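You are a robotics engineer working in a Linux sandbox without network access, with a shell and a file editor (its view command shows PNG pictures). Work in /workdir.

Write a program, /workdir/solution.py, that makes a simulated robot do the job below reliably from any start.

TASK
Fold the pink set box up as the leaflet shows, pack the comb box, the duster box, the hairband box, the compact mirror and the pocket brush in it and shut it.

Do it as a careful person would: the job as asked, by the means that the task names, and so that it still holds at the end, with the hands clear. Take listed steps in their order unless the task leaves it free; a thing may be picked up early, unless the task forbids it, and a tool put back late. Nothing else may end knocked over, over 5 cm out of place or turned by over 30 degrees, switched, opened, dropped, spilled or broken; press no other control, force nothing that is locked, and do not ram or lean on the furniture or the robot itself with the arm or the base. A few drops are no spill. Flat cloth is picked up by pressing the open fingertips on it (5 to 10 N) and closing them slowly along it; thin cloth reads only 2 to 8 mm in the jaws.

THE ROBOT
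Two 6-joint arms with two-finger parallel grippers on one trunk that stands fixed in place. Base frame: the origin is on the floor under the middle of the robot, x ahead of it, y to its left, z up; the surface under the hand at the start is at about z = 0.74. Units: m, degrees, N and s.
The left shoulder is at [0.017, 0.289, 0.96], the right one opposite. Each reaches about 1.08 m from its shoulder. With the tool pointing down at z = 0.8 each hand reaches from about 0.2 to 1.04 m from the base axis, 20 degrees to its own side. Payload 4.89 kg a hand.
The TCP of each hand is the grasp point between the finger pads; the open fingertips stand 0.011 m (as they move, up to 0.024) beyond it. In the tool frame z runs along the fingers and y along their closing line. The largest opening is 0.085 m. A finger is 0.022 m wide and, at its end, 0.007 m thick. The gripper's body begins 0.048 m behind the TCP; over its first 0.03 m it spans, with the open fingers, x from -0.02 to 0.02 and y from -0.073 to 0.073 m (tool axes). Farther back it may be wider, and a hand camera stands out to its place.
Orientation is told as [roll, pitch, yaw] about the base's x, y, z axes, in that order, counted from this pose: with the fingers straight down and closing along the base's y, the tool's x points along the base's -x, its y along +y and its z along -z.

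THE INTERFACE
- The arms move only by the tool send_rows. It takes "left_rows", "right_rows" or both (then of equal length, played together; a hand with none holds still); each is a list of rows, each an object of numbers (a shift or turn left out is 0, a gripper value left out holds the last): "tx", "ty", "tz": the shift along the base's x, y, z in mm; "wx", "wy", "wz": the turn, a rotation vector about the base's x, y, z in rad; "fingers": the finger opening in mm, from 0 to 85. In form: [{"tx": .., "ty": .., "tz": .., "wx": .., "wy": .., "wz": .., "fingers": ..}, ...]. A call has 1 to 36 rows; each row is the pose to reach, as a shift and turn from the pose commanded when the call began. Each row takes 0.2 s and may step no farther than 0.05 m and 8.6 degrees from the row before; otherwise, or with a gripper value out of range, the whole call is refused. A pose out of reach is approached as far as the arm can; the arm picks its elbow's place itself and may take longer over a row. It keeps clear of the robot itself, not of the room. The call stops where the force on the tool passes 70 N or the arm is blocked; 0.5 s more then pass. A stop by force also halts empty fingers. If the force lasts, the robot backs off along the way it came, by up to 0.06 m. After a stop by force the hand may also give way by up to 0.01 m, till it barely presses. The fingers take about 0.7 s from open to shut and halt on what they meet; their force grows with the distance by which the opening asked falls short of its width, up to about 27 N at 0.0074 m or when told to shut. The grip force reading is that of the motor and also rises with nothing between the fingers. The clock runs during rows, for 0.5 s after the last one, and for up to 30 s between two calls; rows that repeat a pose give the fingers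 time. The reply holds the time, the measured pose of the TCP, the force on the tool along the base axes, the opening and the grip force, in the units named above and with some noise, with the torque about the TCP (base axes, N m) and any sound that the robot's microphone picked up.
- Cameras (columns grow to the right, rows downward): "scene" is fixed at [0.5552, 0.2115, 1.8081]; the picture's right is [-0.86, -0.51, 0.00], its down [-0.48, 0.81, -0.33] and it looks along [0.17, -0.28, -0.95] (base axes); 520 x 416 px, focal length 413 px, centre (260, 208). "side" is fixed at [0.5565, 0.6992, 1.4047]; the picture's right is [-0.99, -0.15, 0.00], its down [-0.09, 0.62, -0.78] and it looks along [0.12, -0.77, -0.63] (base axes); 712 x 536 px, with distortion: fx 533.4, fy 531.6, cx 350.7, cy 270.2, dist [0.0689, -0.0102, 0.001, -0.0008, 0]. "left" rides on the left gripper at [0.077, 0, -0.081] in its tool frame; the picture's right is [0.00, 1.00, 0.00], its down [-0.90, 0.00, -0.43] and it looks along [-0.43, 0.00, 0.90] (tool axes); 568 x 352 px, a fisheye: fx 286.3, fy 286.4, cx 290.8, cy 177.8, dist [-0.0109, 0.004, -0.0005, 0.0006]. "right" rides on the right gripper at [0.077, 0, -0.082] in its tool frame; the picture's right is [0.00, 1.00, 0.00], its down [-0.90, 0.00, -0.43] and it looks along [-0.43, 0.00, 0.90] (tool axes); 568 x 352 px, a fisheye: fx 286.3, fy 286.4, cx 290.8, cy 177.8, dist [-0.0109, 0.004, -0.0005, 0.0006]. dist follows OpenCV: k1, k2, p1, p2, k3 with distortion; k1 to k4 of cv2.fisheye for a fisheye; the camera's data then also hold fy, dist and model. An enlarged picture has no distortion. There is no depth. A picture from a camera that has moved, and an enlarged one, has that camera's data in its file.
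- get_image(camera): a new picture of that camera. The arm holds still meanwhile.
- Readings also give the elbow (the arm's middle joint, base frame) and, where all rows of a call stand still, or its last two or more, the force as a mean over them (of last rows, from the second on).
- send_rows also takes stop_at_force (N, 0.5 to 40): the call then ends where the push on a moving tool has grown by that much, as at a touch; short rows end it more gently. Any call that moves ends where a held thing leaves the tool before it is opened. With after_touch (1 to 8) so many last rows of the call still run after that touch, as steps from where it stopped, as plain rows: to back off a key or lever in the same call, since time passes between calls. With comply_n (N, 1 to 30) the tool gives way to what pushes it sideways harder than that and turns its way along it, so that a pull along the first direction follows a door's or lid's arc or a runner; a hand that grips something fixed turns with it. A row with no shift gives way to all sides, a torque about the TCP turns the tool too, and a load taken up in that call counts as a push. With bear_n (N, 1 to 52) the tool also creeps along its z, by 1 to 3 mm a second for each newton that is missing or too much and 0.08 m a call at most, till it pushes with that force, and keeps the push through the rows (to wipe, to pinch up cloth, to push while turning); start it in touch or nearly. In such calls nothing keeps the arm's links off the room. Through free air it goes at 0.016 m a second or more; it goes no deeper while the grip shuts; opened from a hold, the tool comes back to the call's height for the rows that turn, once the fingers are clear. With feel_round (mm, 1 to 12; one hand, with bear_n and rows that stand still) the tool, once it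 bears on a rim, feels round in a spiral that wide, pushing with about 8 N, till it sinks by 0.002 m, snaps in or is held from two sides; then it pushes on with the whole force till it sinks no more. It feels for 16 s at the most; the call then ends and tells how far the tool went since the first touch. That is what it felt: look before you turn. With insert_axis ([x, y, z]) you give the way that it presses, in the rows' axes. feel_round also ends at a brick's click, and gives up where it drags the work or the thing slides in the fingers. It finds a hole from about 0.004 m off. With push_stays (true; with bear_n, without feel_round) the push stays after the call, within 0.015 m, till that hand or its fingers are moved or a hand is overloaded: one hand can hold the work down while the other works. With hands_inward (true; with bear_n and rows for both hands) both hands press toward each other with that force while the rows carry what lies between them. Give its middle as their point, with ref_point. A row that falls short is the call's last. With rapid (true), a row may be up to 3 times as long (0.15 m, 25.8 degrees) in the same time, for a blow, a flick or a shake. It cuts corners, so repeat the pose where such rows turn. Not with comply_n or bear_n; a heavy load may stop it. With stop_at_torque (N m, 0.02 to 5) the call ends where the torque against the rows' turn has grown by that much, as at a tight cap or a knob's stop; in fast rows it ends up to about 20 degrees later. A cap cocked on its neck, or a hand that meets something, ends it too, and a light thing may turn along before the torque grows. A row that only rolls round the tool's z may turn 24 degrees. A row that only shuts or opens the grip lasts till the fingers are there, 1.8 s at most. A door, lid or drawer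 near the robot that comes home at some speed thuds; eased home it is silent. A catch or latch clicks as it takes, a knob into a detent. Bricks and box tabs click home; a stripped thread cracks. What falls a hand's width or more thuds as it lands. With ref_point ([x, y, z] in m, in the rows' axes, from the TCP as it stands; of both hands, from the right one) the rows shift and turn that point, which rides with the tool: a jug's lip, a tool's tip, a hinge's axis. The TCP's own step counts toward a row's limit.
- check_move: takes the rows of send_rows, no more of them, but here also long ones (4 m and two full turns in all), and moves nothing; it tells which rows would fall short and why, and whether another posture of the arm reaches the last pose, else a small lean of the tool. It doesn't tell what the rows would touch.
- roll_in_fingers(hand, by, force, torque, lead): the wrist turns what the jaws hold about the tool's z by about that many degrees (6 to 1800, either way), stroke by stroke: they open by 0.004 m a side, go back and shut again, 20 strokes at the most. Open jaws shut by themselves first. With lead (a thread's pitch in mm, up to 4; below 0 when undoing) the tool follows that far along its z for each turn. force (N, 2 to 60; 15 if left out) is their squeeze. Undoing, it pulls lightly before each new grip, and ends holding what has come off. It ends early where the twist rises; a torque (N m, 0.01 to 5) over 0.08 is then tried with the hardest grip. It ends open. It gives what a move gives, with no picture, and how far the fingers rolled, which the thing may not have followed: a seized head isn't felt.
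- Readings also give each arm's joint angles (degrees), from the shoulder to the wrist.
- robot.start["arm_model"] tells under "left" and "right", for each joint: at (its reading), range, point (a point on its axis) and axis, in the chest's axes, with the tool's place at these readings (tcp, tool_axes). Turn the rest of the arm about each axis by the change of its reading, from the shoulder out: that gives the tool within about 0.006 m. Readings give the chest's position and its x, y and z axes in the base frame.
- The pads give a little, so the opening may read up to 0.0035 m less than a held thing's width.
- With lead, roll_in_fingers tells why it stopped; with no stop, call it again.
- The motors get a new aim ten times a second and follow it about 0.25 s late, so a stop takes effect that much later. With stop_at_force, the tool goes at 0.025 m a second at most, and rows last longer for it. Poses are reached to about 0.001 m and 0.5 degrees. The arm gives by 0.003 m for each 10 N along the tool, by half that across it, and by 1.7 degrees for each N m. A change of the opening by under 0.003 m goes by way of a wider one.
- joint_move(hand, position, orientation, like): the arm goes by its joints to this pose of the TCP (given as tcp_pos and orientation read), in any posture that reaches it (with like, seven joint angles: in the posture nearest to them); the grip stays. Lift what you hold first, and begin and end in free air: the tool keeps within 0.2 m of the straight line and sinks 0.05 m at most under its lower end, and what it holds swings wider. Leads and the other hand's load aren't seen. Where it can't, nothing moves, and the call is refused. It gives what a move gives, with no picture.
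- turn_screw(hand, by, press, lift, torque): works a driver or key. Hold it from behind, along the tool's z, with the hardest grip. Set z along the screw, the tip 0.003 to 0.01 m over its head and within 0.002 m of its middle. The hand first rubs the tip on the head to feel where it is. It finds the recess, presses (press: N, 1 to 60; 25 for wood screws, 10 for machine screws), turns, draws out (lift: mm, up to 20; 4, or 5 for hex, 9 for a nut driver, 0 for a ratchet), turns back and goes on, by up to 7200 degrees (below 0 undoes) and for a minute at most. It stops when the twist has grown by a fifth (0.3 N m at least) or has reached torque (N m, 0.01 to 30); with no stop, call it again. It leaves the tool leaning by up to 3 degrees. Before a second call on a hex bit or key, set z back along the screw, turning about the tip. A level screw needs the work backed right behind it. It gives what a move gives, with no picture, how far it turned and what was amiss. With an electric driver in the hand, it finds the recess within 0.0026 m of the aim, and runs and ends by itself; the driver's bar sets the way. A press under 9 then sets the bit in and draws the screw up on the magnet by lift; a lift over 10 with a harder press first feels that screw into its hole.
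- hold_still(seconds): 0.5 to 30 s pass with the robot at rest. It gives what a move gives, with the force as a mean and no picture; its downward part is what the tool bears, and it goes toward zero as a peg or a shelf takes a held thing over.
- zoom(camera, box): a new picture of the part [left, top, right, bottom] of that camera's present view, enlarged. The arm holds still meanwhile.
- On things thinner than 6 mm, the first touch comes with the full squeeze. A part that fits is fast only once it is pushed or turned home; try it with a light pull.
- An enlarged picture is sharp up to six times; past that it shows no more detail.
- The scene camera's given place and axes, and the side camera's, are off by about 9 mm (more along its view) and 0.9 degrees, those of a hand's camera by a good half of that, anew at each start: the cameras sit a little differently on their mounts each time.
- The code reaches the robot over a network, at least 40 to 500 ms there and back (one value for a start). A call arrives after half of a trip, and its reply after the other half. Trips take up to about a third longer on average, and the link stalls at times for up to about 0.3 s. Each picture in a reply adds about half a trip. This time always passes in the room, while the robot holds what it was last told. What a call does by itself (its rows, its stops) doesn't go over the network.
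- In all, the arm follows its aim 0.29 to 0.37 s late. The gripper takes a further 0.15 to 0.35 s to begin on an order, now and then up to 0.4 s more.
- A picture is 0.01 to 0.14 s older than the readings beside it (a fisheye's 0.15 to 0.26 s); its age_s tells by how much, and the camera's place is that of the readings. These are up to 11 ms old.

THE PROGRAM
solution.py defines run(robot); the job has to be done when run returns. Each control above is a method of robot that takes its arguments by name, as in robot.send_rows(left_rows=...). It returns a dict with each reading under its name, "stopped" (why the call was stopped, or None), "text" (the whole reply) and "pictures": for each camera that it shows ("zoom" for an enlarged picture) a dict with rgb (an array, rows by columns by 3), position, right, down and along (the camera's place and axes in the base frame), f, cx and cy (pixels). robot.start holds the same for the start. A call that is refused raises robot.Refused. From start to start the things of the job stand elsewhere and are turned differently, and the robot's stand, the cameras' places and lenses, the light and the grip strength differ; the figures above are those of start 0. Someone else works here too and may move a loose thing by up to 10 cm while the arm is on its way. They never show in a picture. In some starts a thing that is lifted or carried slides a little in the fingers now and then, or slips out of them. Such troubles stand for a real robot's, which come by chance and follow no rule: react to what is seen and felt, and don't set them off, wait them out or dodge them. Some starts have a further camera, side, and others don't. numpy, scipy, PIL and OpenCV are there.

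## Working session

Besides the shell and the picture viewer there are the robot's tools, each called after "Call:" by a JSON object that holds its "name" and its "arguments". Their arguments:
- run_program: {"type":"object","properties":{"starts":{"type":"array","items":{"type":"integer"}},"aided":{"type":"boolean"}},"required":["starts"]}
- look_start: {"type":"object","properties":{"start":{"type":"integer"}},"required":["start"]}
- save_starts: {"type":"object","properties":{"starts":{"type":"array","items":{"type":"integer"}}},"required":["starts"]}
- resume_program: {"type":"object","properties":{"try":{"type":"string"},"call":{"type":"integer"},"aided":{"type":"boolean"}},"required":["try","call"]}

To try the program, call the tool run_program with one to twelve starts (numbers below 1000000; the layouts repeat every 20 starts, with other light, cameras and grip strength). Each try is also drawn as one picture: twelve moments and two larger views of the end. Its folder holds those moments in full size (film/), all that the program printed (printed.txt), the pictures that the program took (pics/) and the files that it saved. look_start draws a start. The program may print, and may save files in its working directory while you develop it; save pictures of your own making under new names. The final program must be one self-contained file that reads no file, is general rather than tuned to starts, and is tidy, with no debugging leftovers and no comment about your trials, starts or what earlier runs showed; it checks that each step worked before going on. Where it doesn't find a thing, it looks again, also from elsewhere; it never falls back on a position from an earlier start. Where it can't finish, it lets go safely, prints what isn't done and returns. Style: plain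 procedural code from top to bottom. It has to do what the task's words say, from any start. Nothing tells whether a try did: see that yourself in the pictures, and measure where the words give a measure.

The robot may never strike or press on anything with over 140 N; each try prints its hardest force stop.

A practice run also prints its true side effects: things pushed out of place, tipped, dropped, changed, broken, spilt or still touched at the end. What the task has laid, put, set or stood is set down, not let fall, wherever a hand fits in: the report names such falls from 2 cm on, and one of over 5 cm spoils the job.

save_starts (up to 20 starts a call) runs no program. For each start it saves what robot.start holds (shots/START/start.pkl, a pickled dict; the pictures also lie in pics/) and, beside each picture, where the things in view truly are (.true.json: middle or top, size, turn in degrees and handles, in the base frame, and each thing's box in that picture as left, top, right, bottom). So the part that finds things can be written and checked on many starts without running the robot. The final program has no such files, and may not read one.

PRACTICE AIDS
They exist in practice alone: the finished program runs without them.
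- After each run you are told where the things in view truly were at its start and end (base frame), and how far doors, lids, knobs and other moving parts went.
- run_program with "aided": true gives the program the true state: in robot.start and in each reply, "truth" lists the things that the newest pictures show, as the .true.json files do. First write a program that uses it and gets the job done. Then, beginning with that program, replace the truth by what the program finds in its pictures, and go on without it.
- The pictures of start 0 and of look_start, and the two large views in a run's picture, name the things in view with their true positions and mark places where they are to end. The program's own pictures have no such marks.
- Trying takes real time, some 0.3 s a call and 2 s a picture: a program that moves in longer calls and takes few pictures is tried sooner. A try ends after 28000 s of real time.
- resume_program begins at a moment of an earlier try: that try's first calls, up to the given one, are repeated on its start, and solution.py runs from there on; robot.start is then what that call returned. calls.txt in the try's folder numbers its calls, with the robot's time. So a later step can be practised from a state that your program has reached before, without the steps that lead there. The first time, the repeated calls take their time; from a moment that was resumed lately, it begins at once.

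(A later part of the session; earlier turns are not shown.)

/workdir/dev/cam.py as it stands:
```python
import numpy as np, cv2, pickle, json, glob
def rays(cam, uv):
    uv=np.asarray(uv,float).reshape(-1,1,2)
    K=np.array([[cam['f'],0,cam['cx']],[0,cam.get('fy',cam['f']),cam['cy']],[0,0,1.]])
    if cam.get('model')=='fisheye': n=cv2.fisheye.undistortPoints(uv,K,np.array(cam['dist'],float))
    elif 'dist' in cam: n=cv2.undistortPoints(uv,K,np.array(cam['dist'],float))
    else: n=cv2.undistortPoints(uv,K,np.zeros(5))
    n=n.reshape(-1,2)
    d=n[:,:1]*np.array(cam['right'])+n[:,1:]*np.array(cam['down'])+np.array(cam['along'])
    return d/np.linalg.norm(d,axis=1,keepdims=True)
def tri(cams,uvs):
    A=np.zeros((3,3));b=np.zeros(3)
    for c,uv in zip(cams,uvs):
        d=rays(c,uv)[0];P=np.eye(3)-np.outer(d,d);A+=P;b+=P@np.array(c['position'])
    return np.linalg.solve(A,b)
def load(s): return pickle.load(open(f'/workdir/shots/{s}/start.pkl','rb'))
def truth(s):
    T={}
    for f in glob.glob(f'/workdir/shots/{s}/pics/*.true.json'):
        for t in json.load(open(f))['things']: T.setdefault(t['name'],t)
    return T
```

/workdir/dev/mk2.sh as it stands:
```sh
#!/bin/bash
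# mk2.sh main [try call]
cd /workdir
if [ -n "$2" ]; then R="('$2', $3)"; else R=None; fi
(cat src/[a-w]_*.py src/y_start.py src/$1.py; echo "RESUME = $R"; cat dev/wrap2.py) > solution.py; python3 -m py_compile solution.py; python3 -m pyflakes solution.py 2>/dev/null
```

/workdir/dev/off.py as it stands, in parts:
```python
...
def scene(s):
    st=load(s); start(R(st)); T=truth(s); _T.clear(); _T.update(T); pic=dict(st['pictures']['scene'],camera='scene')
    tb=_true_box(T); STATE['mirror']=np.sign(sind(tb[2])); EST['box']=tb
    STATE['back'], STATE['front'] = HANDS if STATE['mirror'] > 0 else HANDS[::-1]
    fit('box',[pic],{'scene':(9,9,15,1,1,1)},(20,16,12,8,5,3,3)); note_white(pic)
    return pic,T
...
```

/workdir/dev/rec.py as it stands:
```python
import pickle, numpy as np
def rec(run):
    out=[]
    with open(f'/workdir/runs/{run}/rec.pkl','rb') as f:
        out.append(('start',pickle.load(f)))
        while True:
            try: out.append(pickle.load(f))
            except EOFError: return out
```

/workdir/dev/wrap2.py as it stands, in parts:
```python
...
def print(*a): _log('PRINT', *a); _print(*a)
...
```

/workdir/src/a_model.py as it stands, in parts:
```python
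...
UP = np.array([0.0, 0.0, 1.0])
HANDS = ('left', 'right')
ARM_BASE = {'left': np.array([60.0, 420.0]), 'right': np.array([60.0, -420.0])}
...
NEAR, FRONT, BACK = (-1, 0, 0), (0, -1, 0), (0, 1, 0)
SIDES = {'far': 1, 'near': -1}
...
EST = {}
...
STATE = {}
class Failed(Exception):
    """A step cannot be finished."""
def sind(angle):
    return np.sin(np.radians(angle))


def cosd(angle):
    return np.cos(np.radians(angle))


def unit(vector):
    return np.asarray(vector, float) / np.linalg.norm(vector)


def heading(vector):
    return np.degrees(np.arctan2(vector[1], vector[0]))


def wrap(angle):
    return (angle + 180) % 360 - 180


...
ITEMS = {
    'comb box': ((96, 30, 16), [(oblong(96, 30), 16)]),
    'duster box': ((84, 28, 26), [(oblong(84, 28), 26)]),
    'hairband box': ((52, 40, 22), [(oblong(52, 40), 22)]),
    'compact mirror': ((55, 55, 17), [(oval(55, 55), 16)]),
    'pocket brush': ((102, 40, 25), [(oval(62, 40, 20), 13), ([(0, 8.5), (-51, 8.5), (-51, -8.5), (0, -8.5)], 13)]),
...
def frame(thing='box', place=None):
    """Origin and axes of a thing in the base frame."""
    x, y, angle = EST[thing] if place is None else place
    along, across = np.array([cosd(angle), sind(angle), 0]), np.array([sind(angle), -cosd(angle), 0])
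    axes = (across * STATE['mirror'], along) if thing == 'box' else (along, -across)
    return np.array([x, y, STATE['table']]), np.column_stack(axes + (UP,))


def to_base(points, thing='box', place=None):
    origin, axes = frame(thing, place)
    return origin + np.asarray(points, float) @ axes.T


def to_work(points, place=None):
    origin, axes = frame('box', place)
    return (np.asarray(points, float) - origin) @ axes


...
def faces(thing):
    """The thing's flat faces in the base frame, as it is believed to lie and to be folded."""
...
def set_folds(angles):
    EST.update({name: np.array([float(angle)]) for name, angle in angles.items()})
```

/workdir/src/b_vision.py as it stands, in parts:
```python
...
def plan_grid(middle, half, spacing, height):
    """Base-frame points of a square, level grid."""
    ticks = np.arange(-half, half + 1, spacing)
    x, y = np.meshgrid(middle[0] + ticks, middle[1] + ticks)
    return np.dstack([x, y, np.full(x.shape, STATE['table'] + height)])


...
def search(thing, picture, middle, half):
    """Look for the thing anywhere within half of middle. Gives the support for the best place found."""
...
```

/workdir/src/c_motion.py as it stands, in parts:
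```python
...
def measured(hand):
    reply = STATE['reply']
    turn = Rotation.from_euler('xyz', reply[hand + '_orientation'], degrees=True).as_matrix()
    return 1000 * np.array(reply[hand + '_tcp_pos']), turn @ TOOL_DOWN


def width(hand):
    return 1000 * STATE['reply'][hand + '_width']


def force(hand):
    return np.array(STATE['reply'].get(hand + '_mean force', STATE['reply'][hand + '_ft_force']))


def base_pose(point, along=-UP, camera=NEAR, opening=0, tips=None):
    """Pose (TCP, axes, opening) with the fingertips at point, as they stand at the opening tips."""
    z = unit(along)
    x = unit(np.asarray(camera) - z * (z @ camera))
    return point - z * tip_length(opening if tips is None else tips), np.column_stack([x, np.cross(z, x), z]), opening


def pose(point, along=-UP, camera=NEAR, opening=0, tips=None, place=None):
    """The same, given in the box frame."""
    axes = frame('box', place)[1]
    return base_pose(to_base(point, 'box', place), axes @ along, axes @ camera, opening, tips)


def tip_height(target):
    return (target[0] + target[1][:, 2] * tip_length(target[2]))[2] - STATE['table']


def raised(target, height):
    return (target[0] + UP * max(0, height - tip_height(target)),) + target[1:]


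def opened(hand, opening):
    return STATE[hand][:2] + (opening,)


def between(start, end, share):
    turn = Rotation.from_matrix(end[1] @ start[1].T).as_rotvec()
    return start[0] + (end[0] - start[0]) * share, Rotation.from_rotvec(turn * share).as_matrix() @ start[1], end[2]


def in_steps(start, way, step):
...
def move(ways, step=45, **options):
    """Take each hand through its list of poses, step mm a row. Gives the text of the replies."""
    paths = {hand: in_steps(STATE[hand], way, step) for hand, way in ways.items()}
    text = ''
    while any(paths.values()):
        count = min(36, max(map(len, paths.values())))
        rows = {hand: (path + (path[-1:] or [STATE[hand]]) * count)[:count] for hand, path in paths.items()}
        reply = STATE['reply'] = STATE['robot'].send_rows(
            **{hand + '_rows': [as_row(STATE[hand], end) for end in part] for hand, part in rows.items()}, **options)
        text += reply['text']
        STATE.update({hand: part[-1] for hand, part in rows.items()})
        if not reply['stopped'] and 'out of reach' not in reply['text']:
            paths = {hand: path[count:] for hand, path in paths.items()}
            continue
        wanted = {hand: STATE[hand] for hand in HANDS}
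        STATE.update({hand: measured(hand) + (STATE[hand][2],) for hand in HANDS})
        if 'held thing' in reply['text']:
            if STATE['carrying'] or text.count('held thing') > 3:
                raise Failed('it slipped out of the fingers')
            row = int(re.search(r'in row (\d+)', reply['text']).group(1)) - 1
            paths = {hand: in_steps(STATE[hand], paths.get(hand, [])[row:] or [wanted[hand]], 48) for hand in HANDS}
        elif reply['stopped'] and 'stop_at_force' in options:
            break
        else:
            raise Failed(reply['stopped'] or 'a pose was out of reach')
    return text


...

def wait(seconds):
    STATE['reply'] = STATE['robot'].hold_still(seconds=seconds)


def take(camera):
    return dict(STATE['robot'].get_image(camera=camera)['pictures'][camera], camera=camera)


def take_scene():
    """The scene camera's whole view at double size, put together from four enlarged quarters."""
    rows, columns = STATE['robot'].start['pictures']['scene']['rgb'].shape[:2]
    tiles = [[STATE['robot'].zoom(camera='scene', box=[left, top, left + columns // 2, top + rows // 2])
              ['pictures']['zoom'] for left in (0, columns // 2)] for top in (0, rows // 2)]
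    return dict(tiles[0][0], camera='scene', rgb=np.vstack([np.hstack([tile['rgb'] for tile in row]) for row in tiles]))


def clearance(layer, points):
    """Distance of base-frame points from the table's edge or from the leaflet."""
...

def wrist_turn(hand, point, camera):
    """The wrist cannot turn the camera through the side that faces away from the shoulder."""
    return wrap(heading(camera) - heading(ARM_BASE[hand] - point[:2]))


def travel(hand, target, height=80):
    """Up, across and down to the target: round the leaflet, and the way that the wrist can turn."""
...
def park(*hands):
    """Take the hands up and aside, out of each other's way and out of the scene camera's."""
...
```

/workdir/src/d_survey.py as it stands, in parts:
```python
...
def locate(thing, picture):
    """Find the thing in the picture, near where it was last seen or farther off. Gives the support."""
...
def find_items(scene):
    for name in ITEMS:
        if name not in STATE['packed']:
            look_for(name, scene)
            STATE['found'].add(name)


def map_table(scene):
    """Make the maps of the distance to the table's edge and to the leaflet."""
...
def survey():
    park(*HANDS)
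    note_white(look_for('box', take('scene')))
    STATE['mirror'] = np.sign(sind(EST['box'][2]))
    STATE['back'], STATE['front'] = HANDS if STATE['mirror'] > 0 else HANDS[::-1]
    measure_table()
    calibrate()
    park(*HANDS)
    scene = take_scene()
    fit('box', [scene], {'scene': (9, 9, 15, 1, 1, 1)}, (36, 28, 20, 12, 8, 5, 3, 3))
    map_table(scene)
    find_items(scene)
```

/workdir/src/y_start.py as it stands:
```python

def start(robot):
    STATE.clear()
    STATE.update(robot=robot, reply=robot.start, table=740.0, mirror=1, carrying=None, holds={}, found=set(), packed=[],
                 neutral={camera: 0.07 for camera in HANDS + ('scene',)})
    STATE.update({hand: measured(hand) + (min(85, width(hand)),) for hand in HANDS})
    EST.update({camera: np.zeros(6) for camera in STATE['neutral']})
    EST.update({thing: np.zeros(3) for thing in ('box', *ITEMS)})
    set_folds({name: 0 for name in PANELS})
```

View /workdir/start0/pics/000_scene.png

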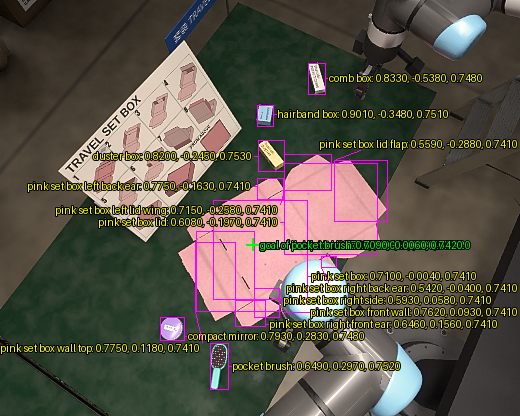

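```bash
cd /workdir; python3 - <<'E'
import re
p='src/c_motion.py'; s=open(p).read()
old=s[s.index("        wanted = {hand: STATE[hand] for hand in HANDS}"):s.index("def wait(seconds)")]
new='''        if reply['stopped'] and 'stop_at_force' in options and 'held thing' not in reply['text']:
            break
        wanted = {hand: STATE[hand] for hand in HANDS}
        STATE.update({hand: measured(hand) + (STATE[hand][2],) for hand in HANDS})
        if 'held thing' not in reply['text']:
            raise Failed(reply['stopped'] or 'a pose was out of reach')
        if STATE['carrying'] or text.count('held thing') > 3:
            raise Failed('it slipped out of the fingers')
        row = int(re.search(r'in row (\\d+)', reply['text']).group(1)) - 1
        paths = {hand: in_steps(STATE[hand], paths.get(hand, [])[row:] or [wanted[hand]], 48) for hand in HANDS}
    return text


def feel_down(hand, target, limit=4):
    """Go slowly to the target. Gives whether something was touched on the way."""
    begin = STATE[hand]
    move({hand: [target]}, step=4, stop_at_force=limit)
    if not STATE['reply']['stopped']:
        return False
    way = target[0] - begin[0]
    STATE[hand] = between(begin, target, (measured(hand)[0] - begin[0]) @ way / (way @ way))
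    return True


'''
s=s.replace(old,new)
s=s.replace('''def wrist_turn(hand''','''def reach(hand, points):
    return np.linalg.norm(np.asarray(points)[..., :2] - ARM_BASE[hand], axis=-1)


def wrist_turn(hand''')
open(p,'w').write(s)
p='src/d_survey.py'; s=open(p).read()
s=s.replace("""    STATE['mirror'] = np.sign(sind(EST['box'][2]))
""","""    EST['box'][2] = wrap(EST['box'][2])
    STATE['mirror'] = np.sign(EST['box'][2])
""")
open(p,'w').write(s)
E
cat > src/e_items.py <<'E'

# ---------------------------------------------------------------- handling the items

# Item: where along it the fingers take it, how high their tips are then, its place in the box,
# and whether it lies along the front wall there.
PACKING = {
    'comb box': (0, 4, (-38, -2), True),
    'duster box': (0, 11, (-40, -46), True),
    'hairband box': (0, 6, (50, -38), False),
    'compact mirror': (0, 4, (48, 36), False),
    'pocket brush': (18, 4, (-36, 44), True),
}
CARRY_HEIGHT = 72


def plan_grip(name):
    """The hand for an item, the end of the item that its camera is to face, and the way the fingers point."""
    point = to_base((PACKING[name][0], 0, 0), name)
    hand = min(HANDS, key=lambda hand: reach(hand, point))
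    outward = unit(np.append(point[:2] - ARM_BASE[hand], 0))
    if name == 'compact mirror':
        EST[name][2] = heading(outward)
    axis = frame(name)[1][:, 0]
    end = min((1, -1), key=lambda end: abs(wrist_turn(hand, point, end * axis))
              + 3 * max(0, 20 - clearance('leaflet', point + 100 * end * axis)))
    lean = np.clip((reach(hand, point) - 900) / 266, 0, 0.6)
    return hand, end, outward * lean - UP * np.sqrt(1 - lean ** 2)


def grip_pose(name, grip, lift, opening, place=None):
    """The fingers astride the item, lift above the pose in which they take it from the table."""
    _, end, along = grip
    offset, tips = PACKING[name][:2]
    breadth = ITEMS[name][0][1]
    camera = end * frame(name, place)[1][:, 0]
    axes = base_pose(np.zeros(3), along, camera)[1]
    tips = max(tips, 1 + np.abs(axes[2, :2]) @ (11, breadth / 2 + 7))
    return base_pose(to_base((offset, 0, tips + lift), name, place), along, camera, opening, breadth)


def close_in(name):
    """Bring the open fingers just over the item, following it if it has been moved. Gives the grip."""
    _, breadth, tall = ITEMS[name][0]
    for _ in range(8):
        grip = plan_grip(name)
        hand = grip[0]
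        park(*(other for other in HANDS if other != hand))
        way = travel(hand, grip_pose(name, grip, 100, breadth + 24))
        for lift, tolerance in ((100, 25), (tall + 10, 4)):
            expected = EST[name].copy()
            move({hand: way + [grip_pose(name, grip, lift, breadth + 24)] * 3})
            if locate(name, take(hand)) < 0.4:
                raise Failed(f'the {name} is not where it was')
            if name == 'compact mirror':
                EST[name][2] = expected[2]
            if np.linalg.norm(EST[name][:2] - expected[:2]) > tolerance or abs(wrap(EST[name][2] - expected[2])) > tolerance:
                break
            way = []
        else:
            return grip
    raise Failed(f'the {name} does not lie still')


def pick_up(name):
    """Take the item and lift it. Gives the grip."""
    _, breadth, tall = ITEMS[name][0]
    grip = close_in(name)
    hand = grip[0]
    move({hand: [grip_pose(name, grip, tall + 5, breadth + 24)]})
    if feel_down(hand, grip_pose(name, grip, 0, breadth + 24)):
        if tip_height(STATE[hand]) > tall / 2 + 4:
            raise Failed(f'the fingers meet something above the {name}')
        move({hand: [raised(STATE[hand], tip_height(STATE[hand]) + 4)]})
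    move({hand: [opened(hand, breadth - 14)] * 2})
    STATE['carrying'] = hand
    if not breadth - 9 < width(hand) < breadth + 6:
        raise Failed(f'the {name} is not between the fingers')
    return grip


def let_go(hand):
    STATE['carrying'] = None
    move({hand: [opened(hand, min(85, width(hand) + 8))] * 2})


def carry(name, grip, place):
    """Bring the held item over the place."""
    hand, breadth = grip[0], ITEMS[name][0][1]
    above = grip_pose(name, grip, CARRY_HEIGHT, breadth - 14, place)
    move({hand: travel(hand, above, tip_height(above)) + [above] * 2}, step=30)
    if width(hand) < breadth - 11:
        raise Failed('it slipped out of the fingers')


def set_down(name, grip, place):
    """Lower the held item till it stands, let go and check that it is there."""
    hand, breadth = grip[0], ITEMS[name][0][1]
    move({hand: [grip_pose(name, grip, CARRY_HEIGHT, breadth - 14, place)] * 2})
    feel_down(hand, grip_pose(name, grip, -4, breadth - 14, place), 3)
    let_go(hand)
    EST[name] = np.array(place, float)
    move({hand: [raised(STATE[hand], 60)] + [raised(STATE[hand], 100)] * 3}, step=25)
    return take(hand)


def pack(name):
    grip = pick_up(name)
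    hand, end, _ = grip
    _, _, spot, lengthwise = PACKING[name]
    camera = NEAR if lengthwise else FRONT if hand == STATE['front'] else BACK

    def slot():
        return np.append(to_base((*spot, 0))[:2], heading(end * frame()[1] @ camera))

    carry(name, grip, slot())
    locate('box', take(hand))
    picture = set_down(name, grip, slot())
    locate(name, picture)
    STATE['packed'].append(name)

E
cat > src/f_room.py <<'E'

# ---------------------------------------------------------------- making room

# Half-widths and Y ranges of the oblongs that the card and the fingers sweep.
WORK_AREA = ((118, -207, 356), (172, -155, 305), (200, -85, -35), (190, 235, 285), (25, -235, 385))
# Outermost points that each hand works at, that face the leaflet, and that need the table under them.
REACHED = {'front': ((176, -60), (202, -122), (0, 200), (0, -215), (50, 40)),
           'back': ((202, 122), (165, 260), (0, 366), (50, -40))}
FAR_SIDE = ((118, -207), (150, -140), (190, -60), (150, 140), (180, 260), (110, 356))
ON_TABLE = ((-100, -85), (-100, 85), (-60, 290), (0, -215), (0, 366))


def choose_place():
    """The nearest place for the box where the hands can work all round it."""
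    now, square = EST['box'], 90 * STATE['mirror']
    shifts = plan_grid((0, 0), 300, 5, 0).reshape(-1, 3)[:, None] * [1, 1, 0]
    best, best_place = np.inf, now
    for angle in np.append(square + np.arange(-12, 13, 3), np.clip(now[2], square - 15, square + 15)):
        def spots(points, share=1):
            place = (now[0], now[1], now[2] + share * (angle - now[2]))
            return to_base([(x, y, 0) for x, y in points], 'box', place) + share * shifts

        amiss = [reach(STATE[role], spots(points)) - 885 for role, points in REACHED.items()]
        amiss += [30 - clearance('leaflet', spots(FAR_SIDE)), 10 - clearance('edge', spots(ON_TABLE))]
        amiss += [np.minimum(20, clearance('leaflet', spots(FAR_SIDE, 0))) - clearance('leaflet', spots(FAR_SIDE, 0.4))]
        amiss += [15 - np.abs(clearance('edge', spots([(-150, 260)])))]
        cost = np.linalg.norm(shifts[:, 0], axis=1) + 2 * abs(angle - now[2]) + 10 * np.hstack(amiss).clip(0).sum(axis=1)
        if cost.min() < best:
            best, best_place = cost.min(), np.append(now[:2] + shifts[cost.argmin(), 0, :2], angle)
    return best_place


def in_work_area(points, goal, margin):
    """Which base-frame points the work would meet, with the box anywhere on its way to the goal."""
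    met = np.zeros(len(points), bool)
    for place in np.linspace(EST['box'], goal, 8):
        x, y, _ = to_work(points, place).T
        for half, low, high in WORK_AREA:
            met |= (np.abs(x) < half + margin) & (y > low - margin) & (y < high + margin)
    return met


def free_spot(name, hand, goal):
    """The nearest place for an item that is within easy reach and out of the way."""
    spots = plan_grid(EST[name], 600, 10, 0).reshape(-1, 3)
    free = (clearance('edge', spots) > 70) & (clearance('leaflet', spots) > 130) & ~in_work_area(spots, goal, 65)
    free &= (reach(hand, spots) > 380) & (reach(hand, spots) < 820)
    for other in ITEMS:
        if other != name:
            free &= np.linalg.norm(spots[:, :2] - EST[other][:2], axis=1) > 115
    if not free.any():
        raise Failed(f'there is no free spot for the {name}')
    spots = spots[free, :2]
    return np.append(spots[np.linalg.norm(spots - EST[name][:2], axis=1).argmin()], EST[name][2])


def put_aside(name, goal):
    grip = pick_up(name)
    place = free_spot(name, grip[0], goal)
    carry(name, grip, place)
    if locate(name, set_down(name, grip, place)) < 0.5:
        raise Failed(f'the {name} is not where it was put')


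def make_room(goal):
    """Move the items that lie on the blank, in the way of the work or barely within reach."""
    for name in ITEMS:
        too_far = min(reach(hand, EST[name]) for hand in HANDS) > 895
        if name not in STATE['packed'] and (too_far or in_work_area(np.vstack(faces(name)), goal, 0).any()):
            put_aside(name, goal)

E
cat > dev/t7.py <<'E'
exec(open('/workdir/dev/off.py').read())
ims=[]
for s in range(20):
    pic,T=scene(s)
    for n in ITEMS:
        if n in T: EST[n]=np.array([T[n]['centre'][0]*1000,T[n]['centre'][1]*1000,T[n]['yaw']])
    map_table(pic); t=time.time(); g=choose_place(); t=time.time()-t
    e=[clearance('edge',to_base((-158,y,0))).round() for y in (-60,-20,20,60)]
    mv=[]
    for n in ITEMS:
        far=min(reach(h,EST[n]) for h in HANDS)
        if far>895 or in_work_area(np.vstack(faces(n)),g,0).any():
            gr=plan_grip(n)
            try: p=free_spot(n,gr[0],g); mv.append(f"{n[:4]} r{far:.0f} d{np.linalg.norm(p[:2]-EST[n][:2]):.0f}"+(f" ang{wrap(2*(EST[n][2]-heading(EST[n][:2]-ARM_BASE[gr[0]])))/2:.0f}" if far>895 else '')); EST[n]=p
            except Failed: mv.append(n[:4]+' NONE')
    rr=max(reach(STATE[r],to_base([(x,y,0) for x,y in P],'box',g)).max() for r,P in REACHED.items())
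    print(s,EST['box'].round(),(g-EST['box']).round(),f"r{rr:.0f} leaf{clearance('leaflet',to_base([(x,y,0) for x,y in FAR_SIDE],'box',g)).min():.0f} on{clearance('edge',to_base([(x,y,0) for x,y in ON_TABLE],'box',g)).min():.0f}",'edge',*e,mv)
print(t)
E
python3 dev/t7.py
```

```text
0 [ 710.   -4. -118.] [-20.   5.  28.] r884 leaf75 on90 edge 99.0 80.0 61.0 42.0 ['dust r780 d225']
1 [612. -14. -93.] [-60.   0.   0.] r795 leaf30 on102 edge 117.0 112.0 108.0 106.0 ['hair r491 d128']
2 [545. -58. -99.] [0. 0. 0.] r813 leaf98 on38 edge 1.0 -8.0 -14.0 -21.0 ['comb r420 d200', 'dust r558 d132']
3 [669. -48.  82.] [-20.   0.   8.] r863 leaf32 on154 edge 109.0 115.0 120.0 125.0 []
4 [ 636. -210.  100.] [-25.  20.   0.] r882 leaf60 on103 edge 96.0 89.0 82.0 75.0 ['dust r678 d41']
5 [ 707. -225.  113.] [-65.  60.  -8.] r885 leaf124 on14 edge 91.0 75.0 59.0 43.0 ['pock r594 d30']
6 [ 652.   89. -120.] [-5.  0. 15.] r856 leaf50 on69 edge 100.0 80.0 60.0 40.0 ['comp r559 d80']
7 [619. -37. -69.] [-15.   0.  -6.] r882 leaf33 on91 edge 55.0 70.0 84.0 99.0 ['dust r427 d100', 'hair r543 d140']
8 [ 571.  -67. -107.] [0. 0. 2.] r849 leaf60 on43 edge 42.0 30.0 19.0 7.0 ['hair r466 d186']
9 [ 782.  119. -103.] [-95. -10.   0.] r884 leaf119 on19 edge 97.0 88.0 79.0 70.0 ['comb r980 d160 ang70', 'dust r916 d236 ang-30', 'hair r573 d40']
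10 [ 690. -173.  104.] [-30.  30.   0.] r884 leaf71 on35 edge 62.0 52.0 42.0 32.0 ['dust r718 d45']
11 [ 679.  159. -108.] [ -5. -30.   3.] r885 leaf46 on96 edge 103.0 91.0 78.0 65.0 []
12 [ 742.   52. -103.] [-55.  20.   4.] r884 leaf98 on30 edge 57.0 48.0 39.0 30.0 ['comp r579 d80']
13 [ 645.   51. -115.] [-5. -5. 28.] r864 leaf28 on11 edge 1.0 -19.0 -36.0 -53.0 ['dust r741 d206', 'comp r506 d94']
14 [641. -34. -99.] [10.  0.  3.] r879 leaf84 on10 edge -57.0 -58.0 -59.0 -61.0 ['comb r505 d41']
15 [ 581.   11. -126.] [ 0.  0. 21.] r823 leaf47 on53 edge 95.0 71.0 47.0 24.0 ['hair r572 d124']
16 [634. -65. -85.] [-35.  -5.   0.] r885 leaf30 on103 edge 82.0 85.0 88.0 92.0 ['dust r588 d188']
17 [ 723. -200.  104.] [-60.  60.   0.] r884 leaf103 on41 edge 88.0 79.0 69.0 60.0 ['comb r898 d89 ang-41', 'comp r596 d95', 'pock r699 d63']
18 [ 688.  -38. -119.] [-25.   5.  26.] r882 leaf34 on114 edge 134.0 115.0 95.0 76.0 ['dust r765 d260']
19 [ 637.   -7. -109.] [-110.  -55.    7.] r800 leaf31 on13 edge 112.0 99.0 86.0 73.0 ['comb r434 d190', 'hair r627 d76']
0.26943016052246094
```

```bash
cd /workdir; cat > src/g_fold.py <<'E'

# ---------------------------------------------------------------- folding

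def own_side(hand):
    return FRONT if hand == STATE['front'] else BACK


def look(hand, y):
    """Look down on the box with the fingers over y, and find it anew. Gives the picture."""
    view = pose((0, y, 170), camera=own_side(hand))
    STATE['holds'].pop(hand, None)
    move({hand: travel(hand, view) + [view] * 2})
    picture = take(hand)
    if locate('box', picture) < 0.4:
        raise Failed('the box is not where it was')
    return picture


def hold(hand, y, look_y):
    """Pin the card to the table at y with one hand, while the other one looks on from look_y."""
    if STATE['holds'].get(hand) == y:
        return
    other = HANDS[hand == 'left']
    look(other, look_y)
    camera = own_side(hand)
    spots = [pose((0, y, z), (0, -0.2 * camera[1], -1), camera) for z in (20, 8, 1, -5, -5, -5)]
    move({hand: travel(hand, spots[0]) + spots[1:]})
    if not 6 < force(hand)[2] < 35:
        raise Failed('the fingers do not bear on the card as they should')
    STATE['holds'][hand] = y


def edge_pose(point, outward, camera, lean=0):
    """The shut fingers stand outward of point, touch it with their tips' edge and lean outward."""
    outward = np.array(outward, float)
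    return pose(point + 11 * (outward * cosd(lean) - UP * sind(lean)), -UP * cosd(lean) - outward * sind(lean), camera)


def round_crease(crease, outward, camera):
    """Gives the function from an angle and a radius about a level crease to the fingers' pose."""
    def at(angle, radius, lift=0):
        point = np.array(crease) + radius * (np.array(outward) * cosd(angle) + UP * sind(angle))
        return edge_pose(point + UP * lift, outward, camera)
    return at


def catch_edge(hand, at, length):
    """Press the fingers against a flat panel's edge. Gives the way on, which lifts the panel by it."""
    beside = at(0, length + 6, 40)
    move({hand: travel(hand, beside) + [at(0, length + 6, lift) for lift in (8, 1, 1, 1)]})
    depth = -2.5
    if abs(clearance('edge', at(0, length - 11)[0])) < 14:
        depth = 0.2 + STATE[hand][0][2] - measured(hand)[0][2]
    move({hand: [at(0, length + 5, depth)] + [at(0, length - 4, depth)] * 3}, step=2)
    return [at(8 * i * 53 / length, length - 4 - 0.4 * i, -1) for i in (1, 2, 3, 4)]


def overfold(hand, at, length, top, seconds):
    """Fold a panel well past upright and keep it there, so that it springs back to upright."""
    way = catch_edge(hand, at, length) + [at(46, length - 6, -1), at(58, length - 6, -1), at(72, length - 8)]
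    move({hand: way + [at(angle, length - 10) for angle in (86, 100, 115, top - 14, top - 4, top, top, top)]})
    wait(seconds)
    move({hand: [at(110, length - 4), at(80, length), at(60, length + 10), at(60, length + 10, 25)]})


def fold_wall(side):
    front, s = STATE['front'], SIDES[side]
    hold(STATE['back'], 70, -90)
    overfold(front, round_crease((106 * s, -60, 0), (s, 0, 0), NEAR), 52.3, 153, 6)
    set_folds({side + ' wall': 90})
    look(front, -90)


def drag_box(goal):
    """Slide the blank to the goal by its near wall."""
    front, back = STATE['front'], STATE['back']
    if np.linalg.norm(goal[:2] - EST['box'][:2]) < 15 and abs(goal[2] - EST['box'][2]) < 5:
        return

    def astride(height, opening, place=None):
        return pose((-106, 0, height), camera=FRONT, opening=opening, tips=0, place=place)

    park(back)
    move({front: travel(front, astride(62, 50)) + [astride(62, 50)] * 2})
    if feel_down(front, astride(28, 50)):
        raise Failed('the fingers do not get astride the wall')
    move({front: [astride(28, 0)] * 2})
    move({front: [astride(28, 0, place) for place in np.linspace(EST['box'], goal, 6)] + [astride(28, 0, goal)] * 2}, step=15)
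    EST['box'] = goal.copy()
    move({front: [astride(28, 30)] * 2})
    look(front, -90)
    if np.linalg.norm(goal[:2] - EST['box'][:2]) > 15 or abs(goal[2] - EST['box'][2]) > 5:
        raise Failed('the blank did not come along')


def swing_ear(hand, s, end, top):
    """Swing an ear in about its upright crease, well past square, and keep it there a moment."""
    def at(angle, radius=38, height=7, gap=0):
        ear = np.array([-s * sind(angle), end * cosd(angle), 0])
        face = np.array([s * cosd(angle), end * sind(angle), 0])
        tips = (106 * s, 82.3 * end, height) + radius * ear + face * (np.abs(face) @ (11, 11.5, 0) + 1 + gap)
        return pose(tips, -UP * cosd(15) - face * sind(15), NEAR)

    way = travel(hand, at(0, 40, 30, 15)) + [at(0, 40, 7, 15)] + [at(angle) for angle in np.linspace(0, top, 11)]
    move({hand: way + way[-1:] * 2})
    wait(2)
    move({hand: [at(120), at(90), at(60, 45), at(60, 45, 75)]})


def fold_front_ear(side):
    front, s = STATE['front'], SIDES[side]
    hold(STATE['back'], 70, -90)
    swing_ear(front, s, -1, 161)
    upright = [edge_pose((x * s, -60, 35), (s, 0, 0), NEAR) for x in (125, 112, 106, 104.5, 104.5, 104.5, 125)]
    move({front: travel(front, upright[0], 75) + upright[1:]})
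    set_folds({side + ' front ear': 90})
    look(front, -90)


def roll_front_wall():
    """Raise the front wall against the ears, roll it over them and push it down inside."""
    front = STATE['front']
    hold(STATE['back'], 70, -90)
    inner = round_crease((0, -139, 0), FRONT, FRONT)
    wall = round_crease((0, -84.6, 0), FRONT, FRONT)
    top = round_crease((0, -88.6, 56.6), FRONT, FRONT)
    way = catch_edge(front, inner, 53) + [inner(44, 47.5, -1), inner(56, 47.5, -1), inner(68, 47.5, -1), inner(68, 47.5, -8)]
    move({front: way + [wall(angle, 81) for angle in np.linspace(35, 112, 8)]})
    move({front: [top(angle, 40) for angle in (155, 168, 178)]})
    for part in (((-69, 51, 0), (-68, 45, 0)), ((-67, 39, 0), (-66, 34, 0)), ((-67, 27, 3), (-71, 22, 6)),
                 ((-75, 20, 10),) * 2, ((-78, 20, 10),) * 2):
        move({front: [edge_pose((0, y, z), BACK, FRONT, lean) for y, z, lean in part]})
    latch_front_wall()
    set_folds({'front wall': 90, 'wall top': 90, 'inner wall': 90})
    look(front, -90)


def latch_front_wall():
    """One open finger keeps the inner wall in while the other presses the wall down till its tabs click."""
    front = STATE['front']

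    def at(y, z, roll=35, yaw=14, lean=0):
        turn = Rotation.from_euler('yxz', [-roll, -lean, -yaw], degrees=True).as_matrix()
        return pose((-35, y, z) + turn @ (35, 11, 0), -turn[:, 2], -turn[:, 1], 70)

    move({front: [opened(front, 70)] * 2})
    move({front: [at(-78, 26, roll, 0, 10) for roll in (0, 8, 16, 24, 30, 35)]
          + [at(-78.5, 25, 35, 7, 5), at(-79, 25), at(-81, 24), at(-82.5, 23), at(-82.5, 23)]})
    clicked = any('click' in move({front: [at(y, z)] * 3})
                  for y, z in ((-82.5, 6), (-82.5, 2), (-82.5, -2), (-82.5, -6), (-82.5, -10), (-84, -14)))
    move({front: [at(-80, 25), at(-65, 30, 35, 10)] + [pose((0, -40, 45), (0, 0.2, -1), FRONT, w) for w in (70, 0)]})
    if not clicked:
        raise Failed('the tabs did not click')


def fold_back_ear(side):
    hold(STATE['front'], -45, 240)
    swing_ear(STATE['back'], SIDES[side], 1, 163)
    set_folds({side + ' back ear': 90})
    look(STATE['back'], 240)


def fold_wing(side):
    back, s = STATE['back'], SIDES[side]
    hold(STATE['front'], 150, 330)
    overfold(back, round_crease((102.5 * s, 260, 0), (s, 0, 0), NEAR), 45.5, 160, 3)
    set_folds({side + ' wing': 92})
    look(back, 330)


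def fold_flap():
    back = STATE['back']
    hold(STATE['front'], 150, 330)
    at = round_crease((0, 298.6, 0), BACK, BACK)
    way = catch_edge(back, at, 45.4) + [at(46, 39.4, -1), at(58, 39.4, -1), at(72, 37.4), at(86, 35.4)]
    move({back: way + [at(100, 35.4)] * 2})
    wait(5)
    move({back: [at(80, 40), at(55, 44), at(45, 50), at(45, 55, 45)]})
    set_folds({'flap': 57})
    look(back, 330)

E
cat > src/h_close.py <<'E'

# ---------------------------------------------------------------- shutting the lid

def on_lid(wall, lid, length, flap=0, down_flap=0):
    """A point on the outside of the lid, or of its flap, with the three creases at these angles."""
    def ray(angle):
        return np.array([0, cosd(angle), sind(angle)])

    return ((0, 84.6, 0) + 52.1 * ray(wall) + length * ray(wall + lid) + down_flap * ray(wall + lid + flap)
            + 0.85 * ray(wall + lid + flap - 90))


def behind_lid(wall, lid, length, lean):
    return edge_pose(on_lid(wall, lid, length), BACK, BACK, lean)


def astride_flap(wall, lid, flap, opening, away=0):
    angle = wall + lid + flap
    return pose(on_lid(wall, lid, 161.9, flap, 18 + away), (0, -cosd(angle), -sind(angle)), NEAR, opening, 0)


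def on_front_wall(height):
    return pose((0, -85, height), (0, sind(30), -cosd(30)), FRONT)


def raise_lid():
    """Crease the back wall by lifting the lid by its flap, so that a finger fits under the lid."""
    front, back = STATE['front'], STATE['back']
    look(back, 330)
    move({front: travel(front, on_front_wall(60)) + [on_front_wall(z) for z in (53, 49, 49, 49)],
          back: travel(back, astride_flap(0, 0, 80, 60, 60)) + [astride_flap(0, 0, 80, 60, away) for away in (60, 20, 0)]})
    if force(front)[2] < 3:
        raise Failed('the fingers do not bear on the front wall')
    move({back: [astride_flap(0, 0, 80, 0)] * 2})

    def lifted(wall):
        lid = min(wall, 14)
        return astride_flap(wall, lid, max(40, 80 - 0.55 * (wall + lid)), 0)

    move({back: [lifted(wall) for wall in (2, 6, 12, 20, 30, 40, 50, 58, 60, 60)]})
    wait(4)
    move({back: [lifted(wall) for wall in (50, 40, 30)] + [astride_flap(22, 6, 58, 0)]})
    move({back: [astride_flap(22, 6, 58, 70)] * 2})
    move({back: [astride_flap(22, 6, 58, 70, 50), edge_pose((0, 370, 180), BACK, BACK, 30)]})
    set_folds({'back wall': 22, 'lid': 6})
    take(back)


def shut_lid():
    """The back hand swings the lid over while the front hand tucks the flap in behind the front wall."""
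    front, back = STATE['front'], STATE['back']

    def in_front(point, lean=25):
        return edge_pose(point, FRONT, FRONT, lean)

    move({back: [edge_pose((0, 345, 40), BACK, BACK, 50), edge_pose((0, 310, 28), BACK, BACK, 50)]})
    move({back: [behind_lid(8, 3, 135, 50)]})
    move({back: [behind_lid(min(89, slope - 6), max(6, slope - 89), 130, np.clip(108 - slope, 30, 50))
                 for slope in (18, 24, 30, 36, 44, 52, 60, 69, 77, 85, 93, 101, 109)] + [behind_lid(89, 20, 110, 30)]}, step=20)
    move({front: [on_front_wall(60), in_front((0, -140, 80)), in_front((0, -140, 125))]})
    move({back: [behind_lid(89, lid, 110, 25) for lid in (28, 36, 44, 52, 58, 63, 66, 66)]}, step=20)
    take(front)
    move({front: [in_front(on_lid(90, 66, 161.9, flap, 33)) for flap in (45, 64, 64)]})
    for part in (((66, 76, 33), (66, 90, 33), (66, 104, 33), (67, 113, 33)), ((72, 112, 31), (76, 110, 26)),
                 ((79, 106, 20), (80, 100, 18))):
        move({front: [in_front(on_lid(90, lid, 161.9, flap, down)) for lid, flap, down in part],
              back: [behind_lid(90, lid, 110, 25) for lid, _, _ in part]}, step=20)
    move({front: [in_front((0, -110, 70), 30), in_front((0, -110, 35), 40), in_front((0, -87, 35), 40)]})
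    move({back: [behind_lid(90, lid, length, 25) for lid, length in ((84, 110), (88, 110), (88, 130), (90.5, 130), (90.5, 130))]},
         step=15)
    wait(8)
    move({back: [raised(STATE[back], height) for height in (65, 200)],
          front: [in_front((0, -130, 45), 40), in_front((0, -180, 150), 40)]}, step=25)
    set_folds({'back wall': 90, 'lid': 90, 'flap': 90})
    look(front, -140)
    look(back, 200)

E
cat > src/z_run.py <<'E'


def attempt(step, *arguments):
    """Do a step. If it fails, let go, find everything anew and do it again."""
    for tries_left in (2, 1, 0):
        try:
            return step(*arguments)
        except Failed as trouble:
            print(f'{step.__name__}: {trouble}')
            if not tries_left:
                raise
            if STATE['carrying']:
                let_go(STATE['carrying'])
            park(*HANDS)
            scene = take_scene()
            locate('box', scene)
            find_items(scene)


def run(robot):
    start(robot)
    survey()
    goal = choose_place()
    attempt(make_room, goal)
    park(*HANDS)
    fold_wall('near')
    drag_box(goal)
    fold_wall('far')
    fold_front_ear('near')
    fold_front_ear('far')
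    roll_front_wall()
    fold_back_ear('near')
    fold_back_ear('far')
    fold_wing('far')
    fold_wing('near')
    fold_flap()
    for name in ITEMS:
        attempt(pack, name)
    raise_lid()
    shut_lid()
    park(*HANDS)
E
dev/mk2.sh z_run
```

```text
(no output)
```

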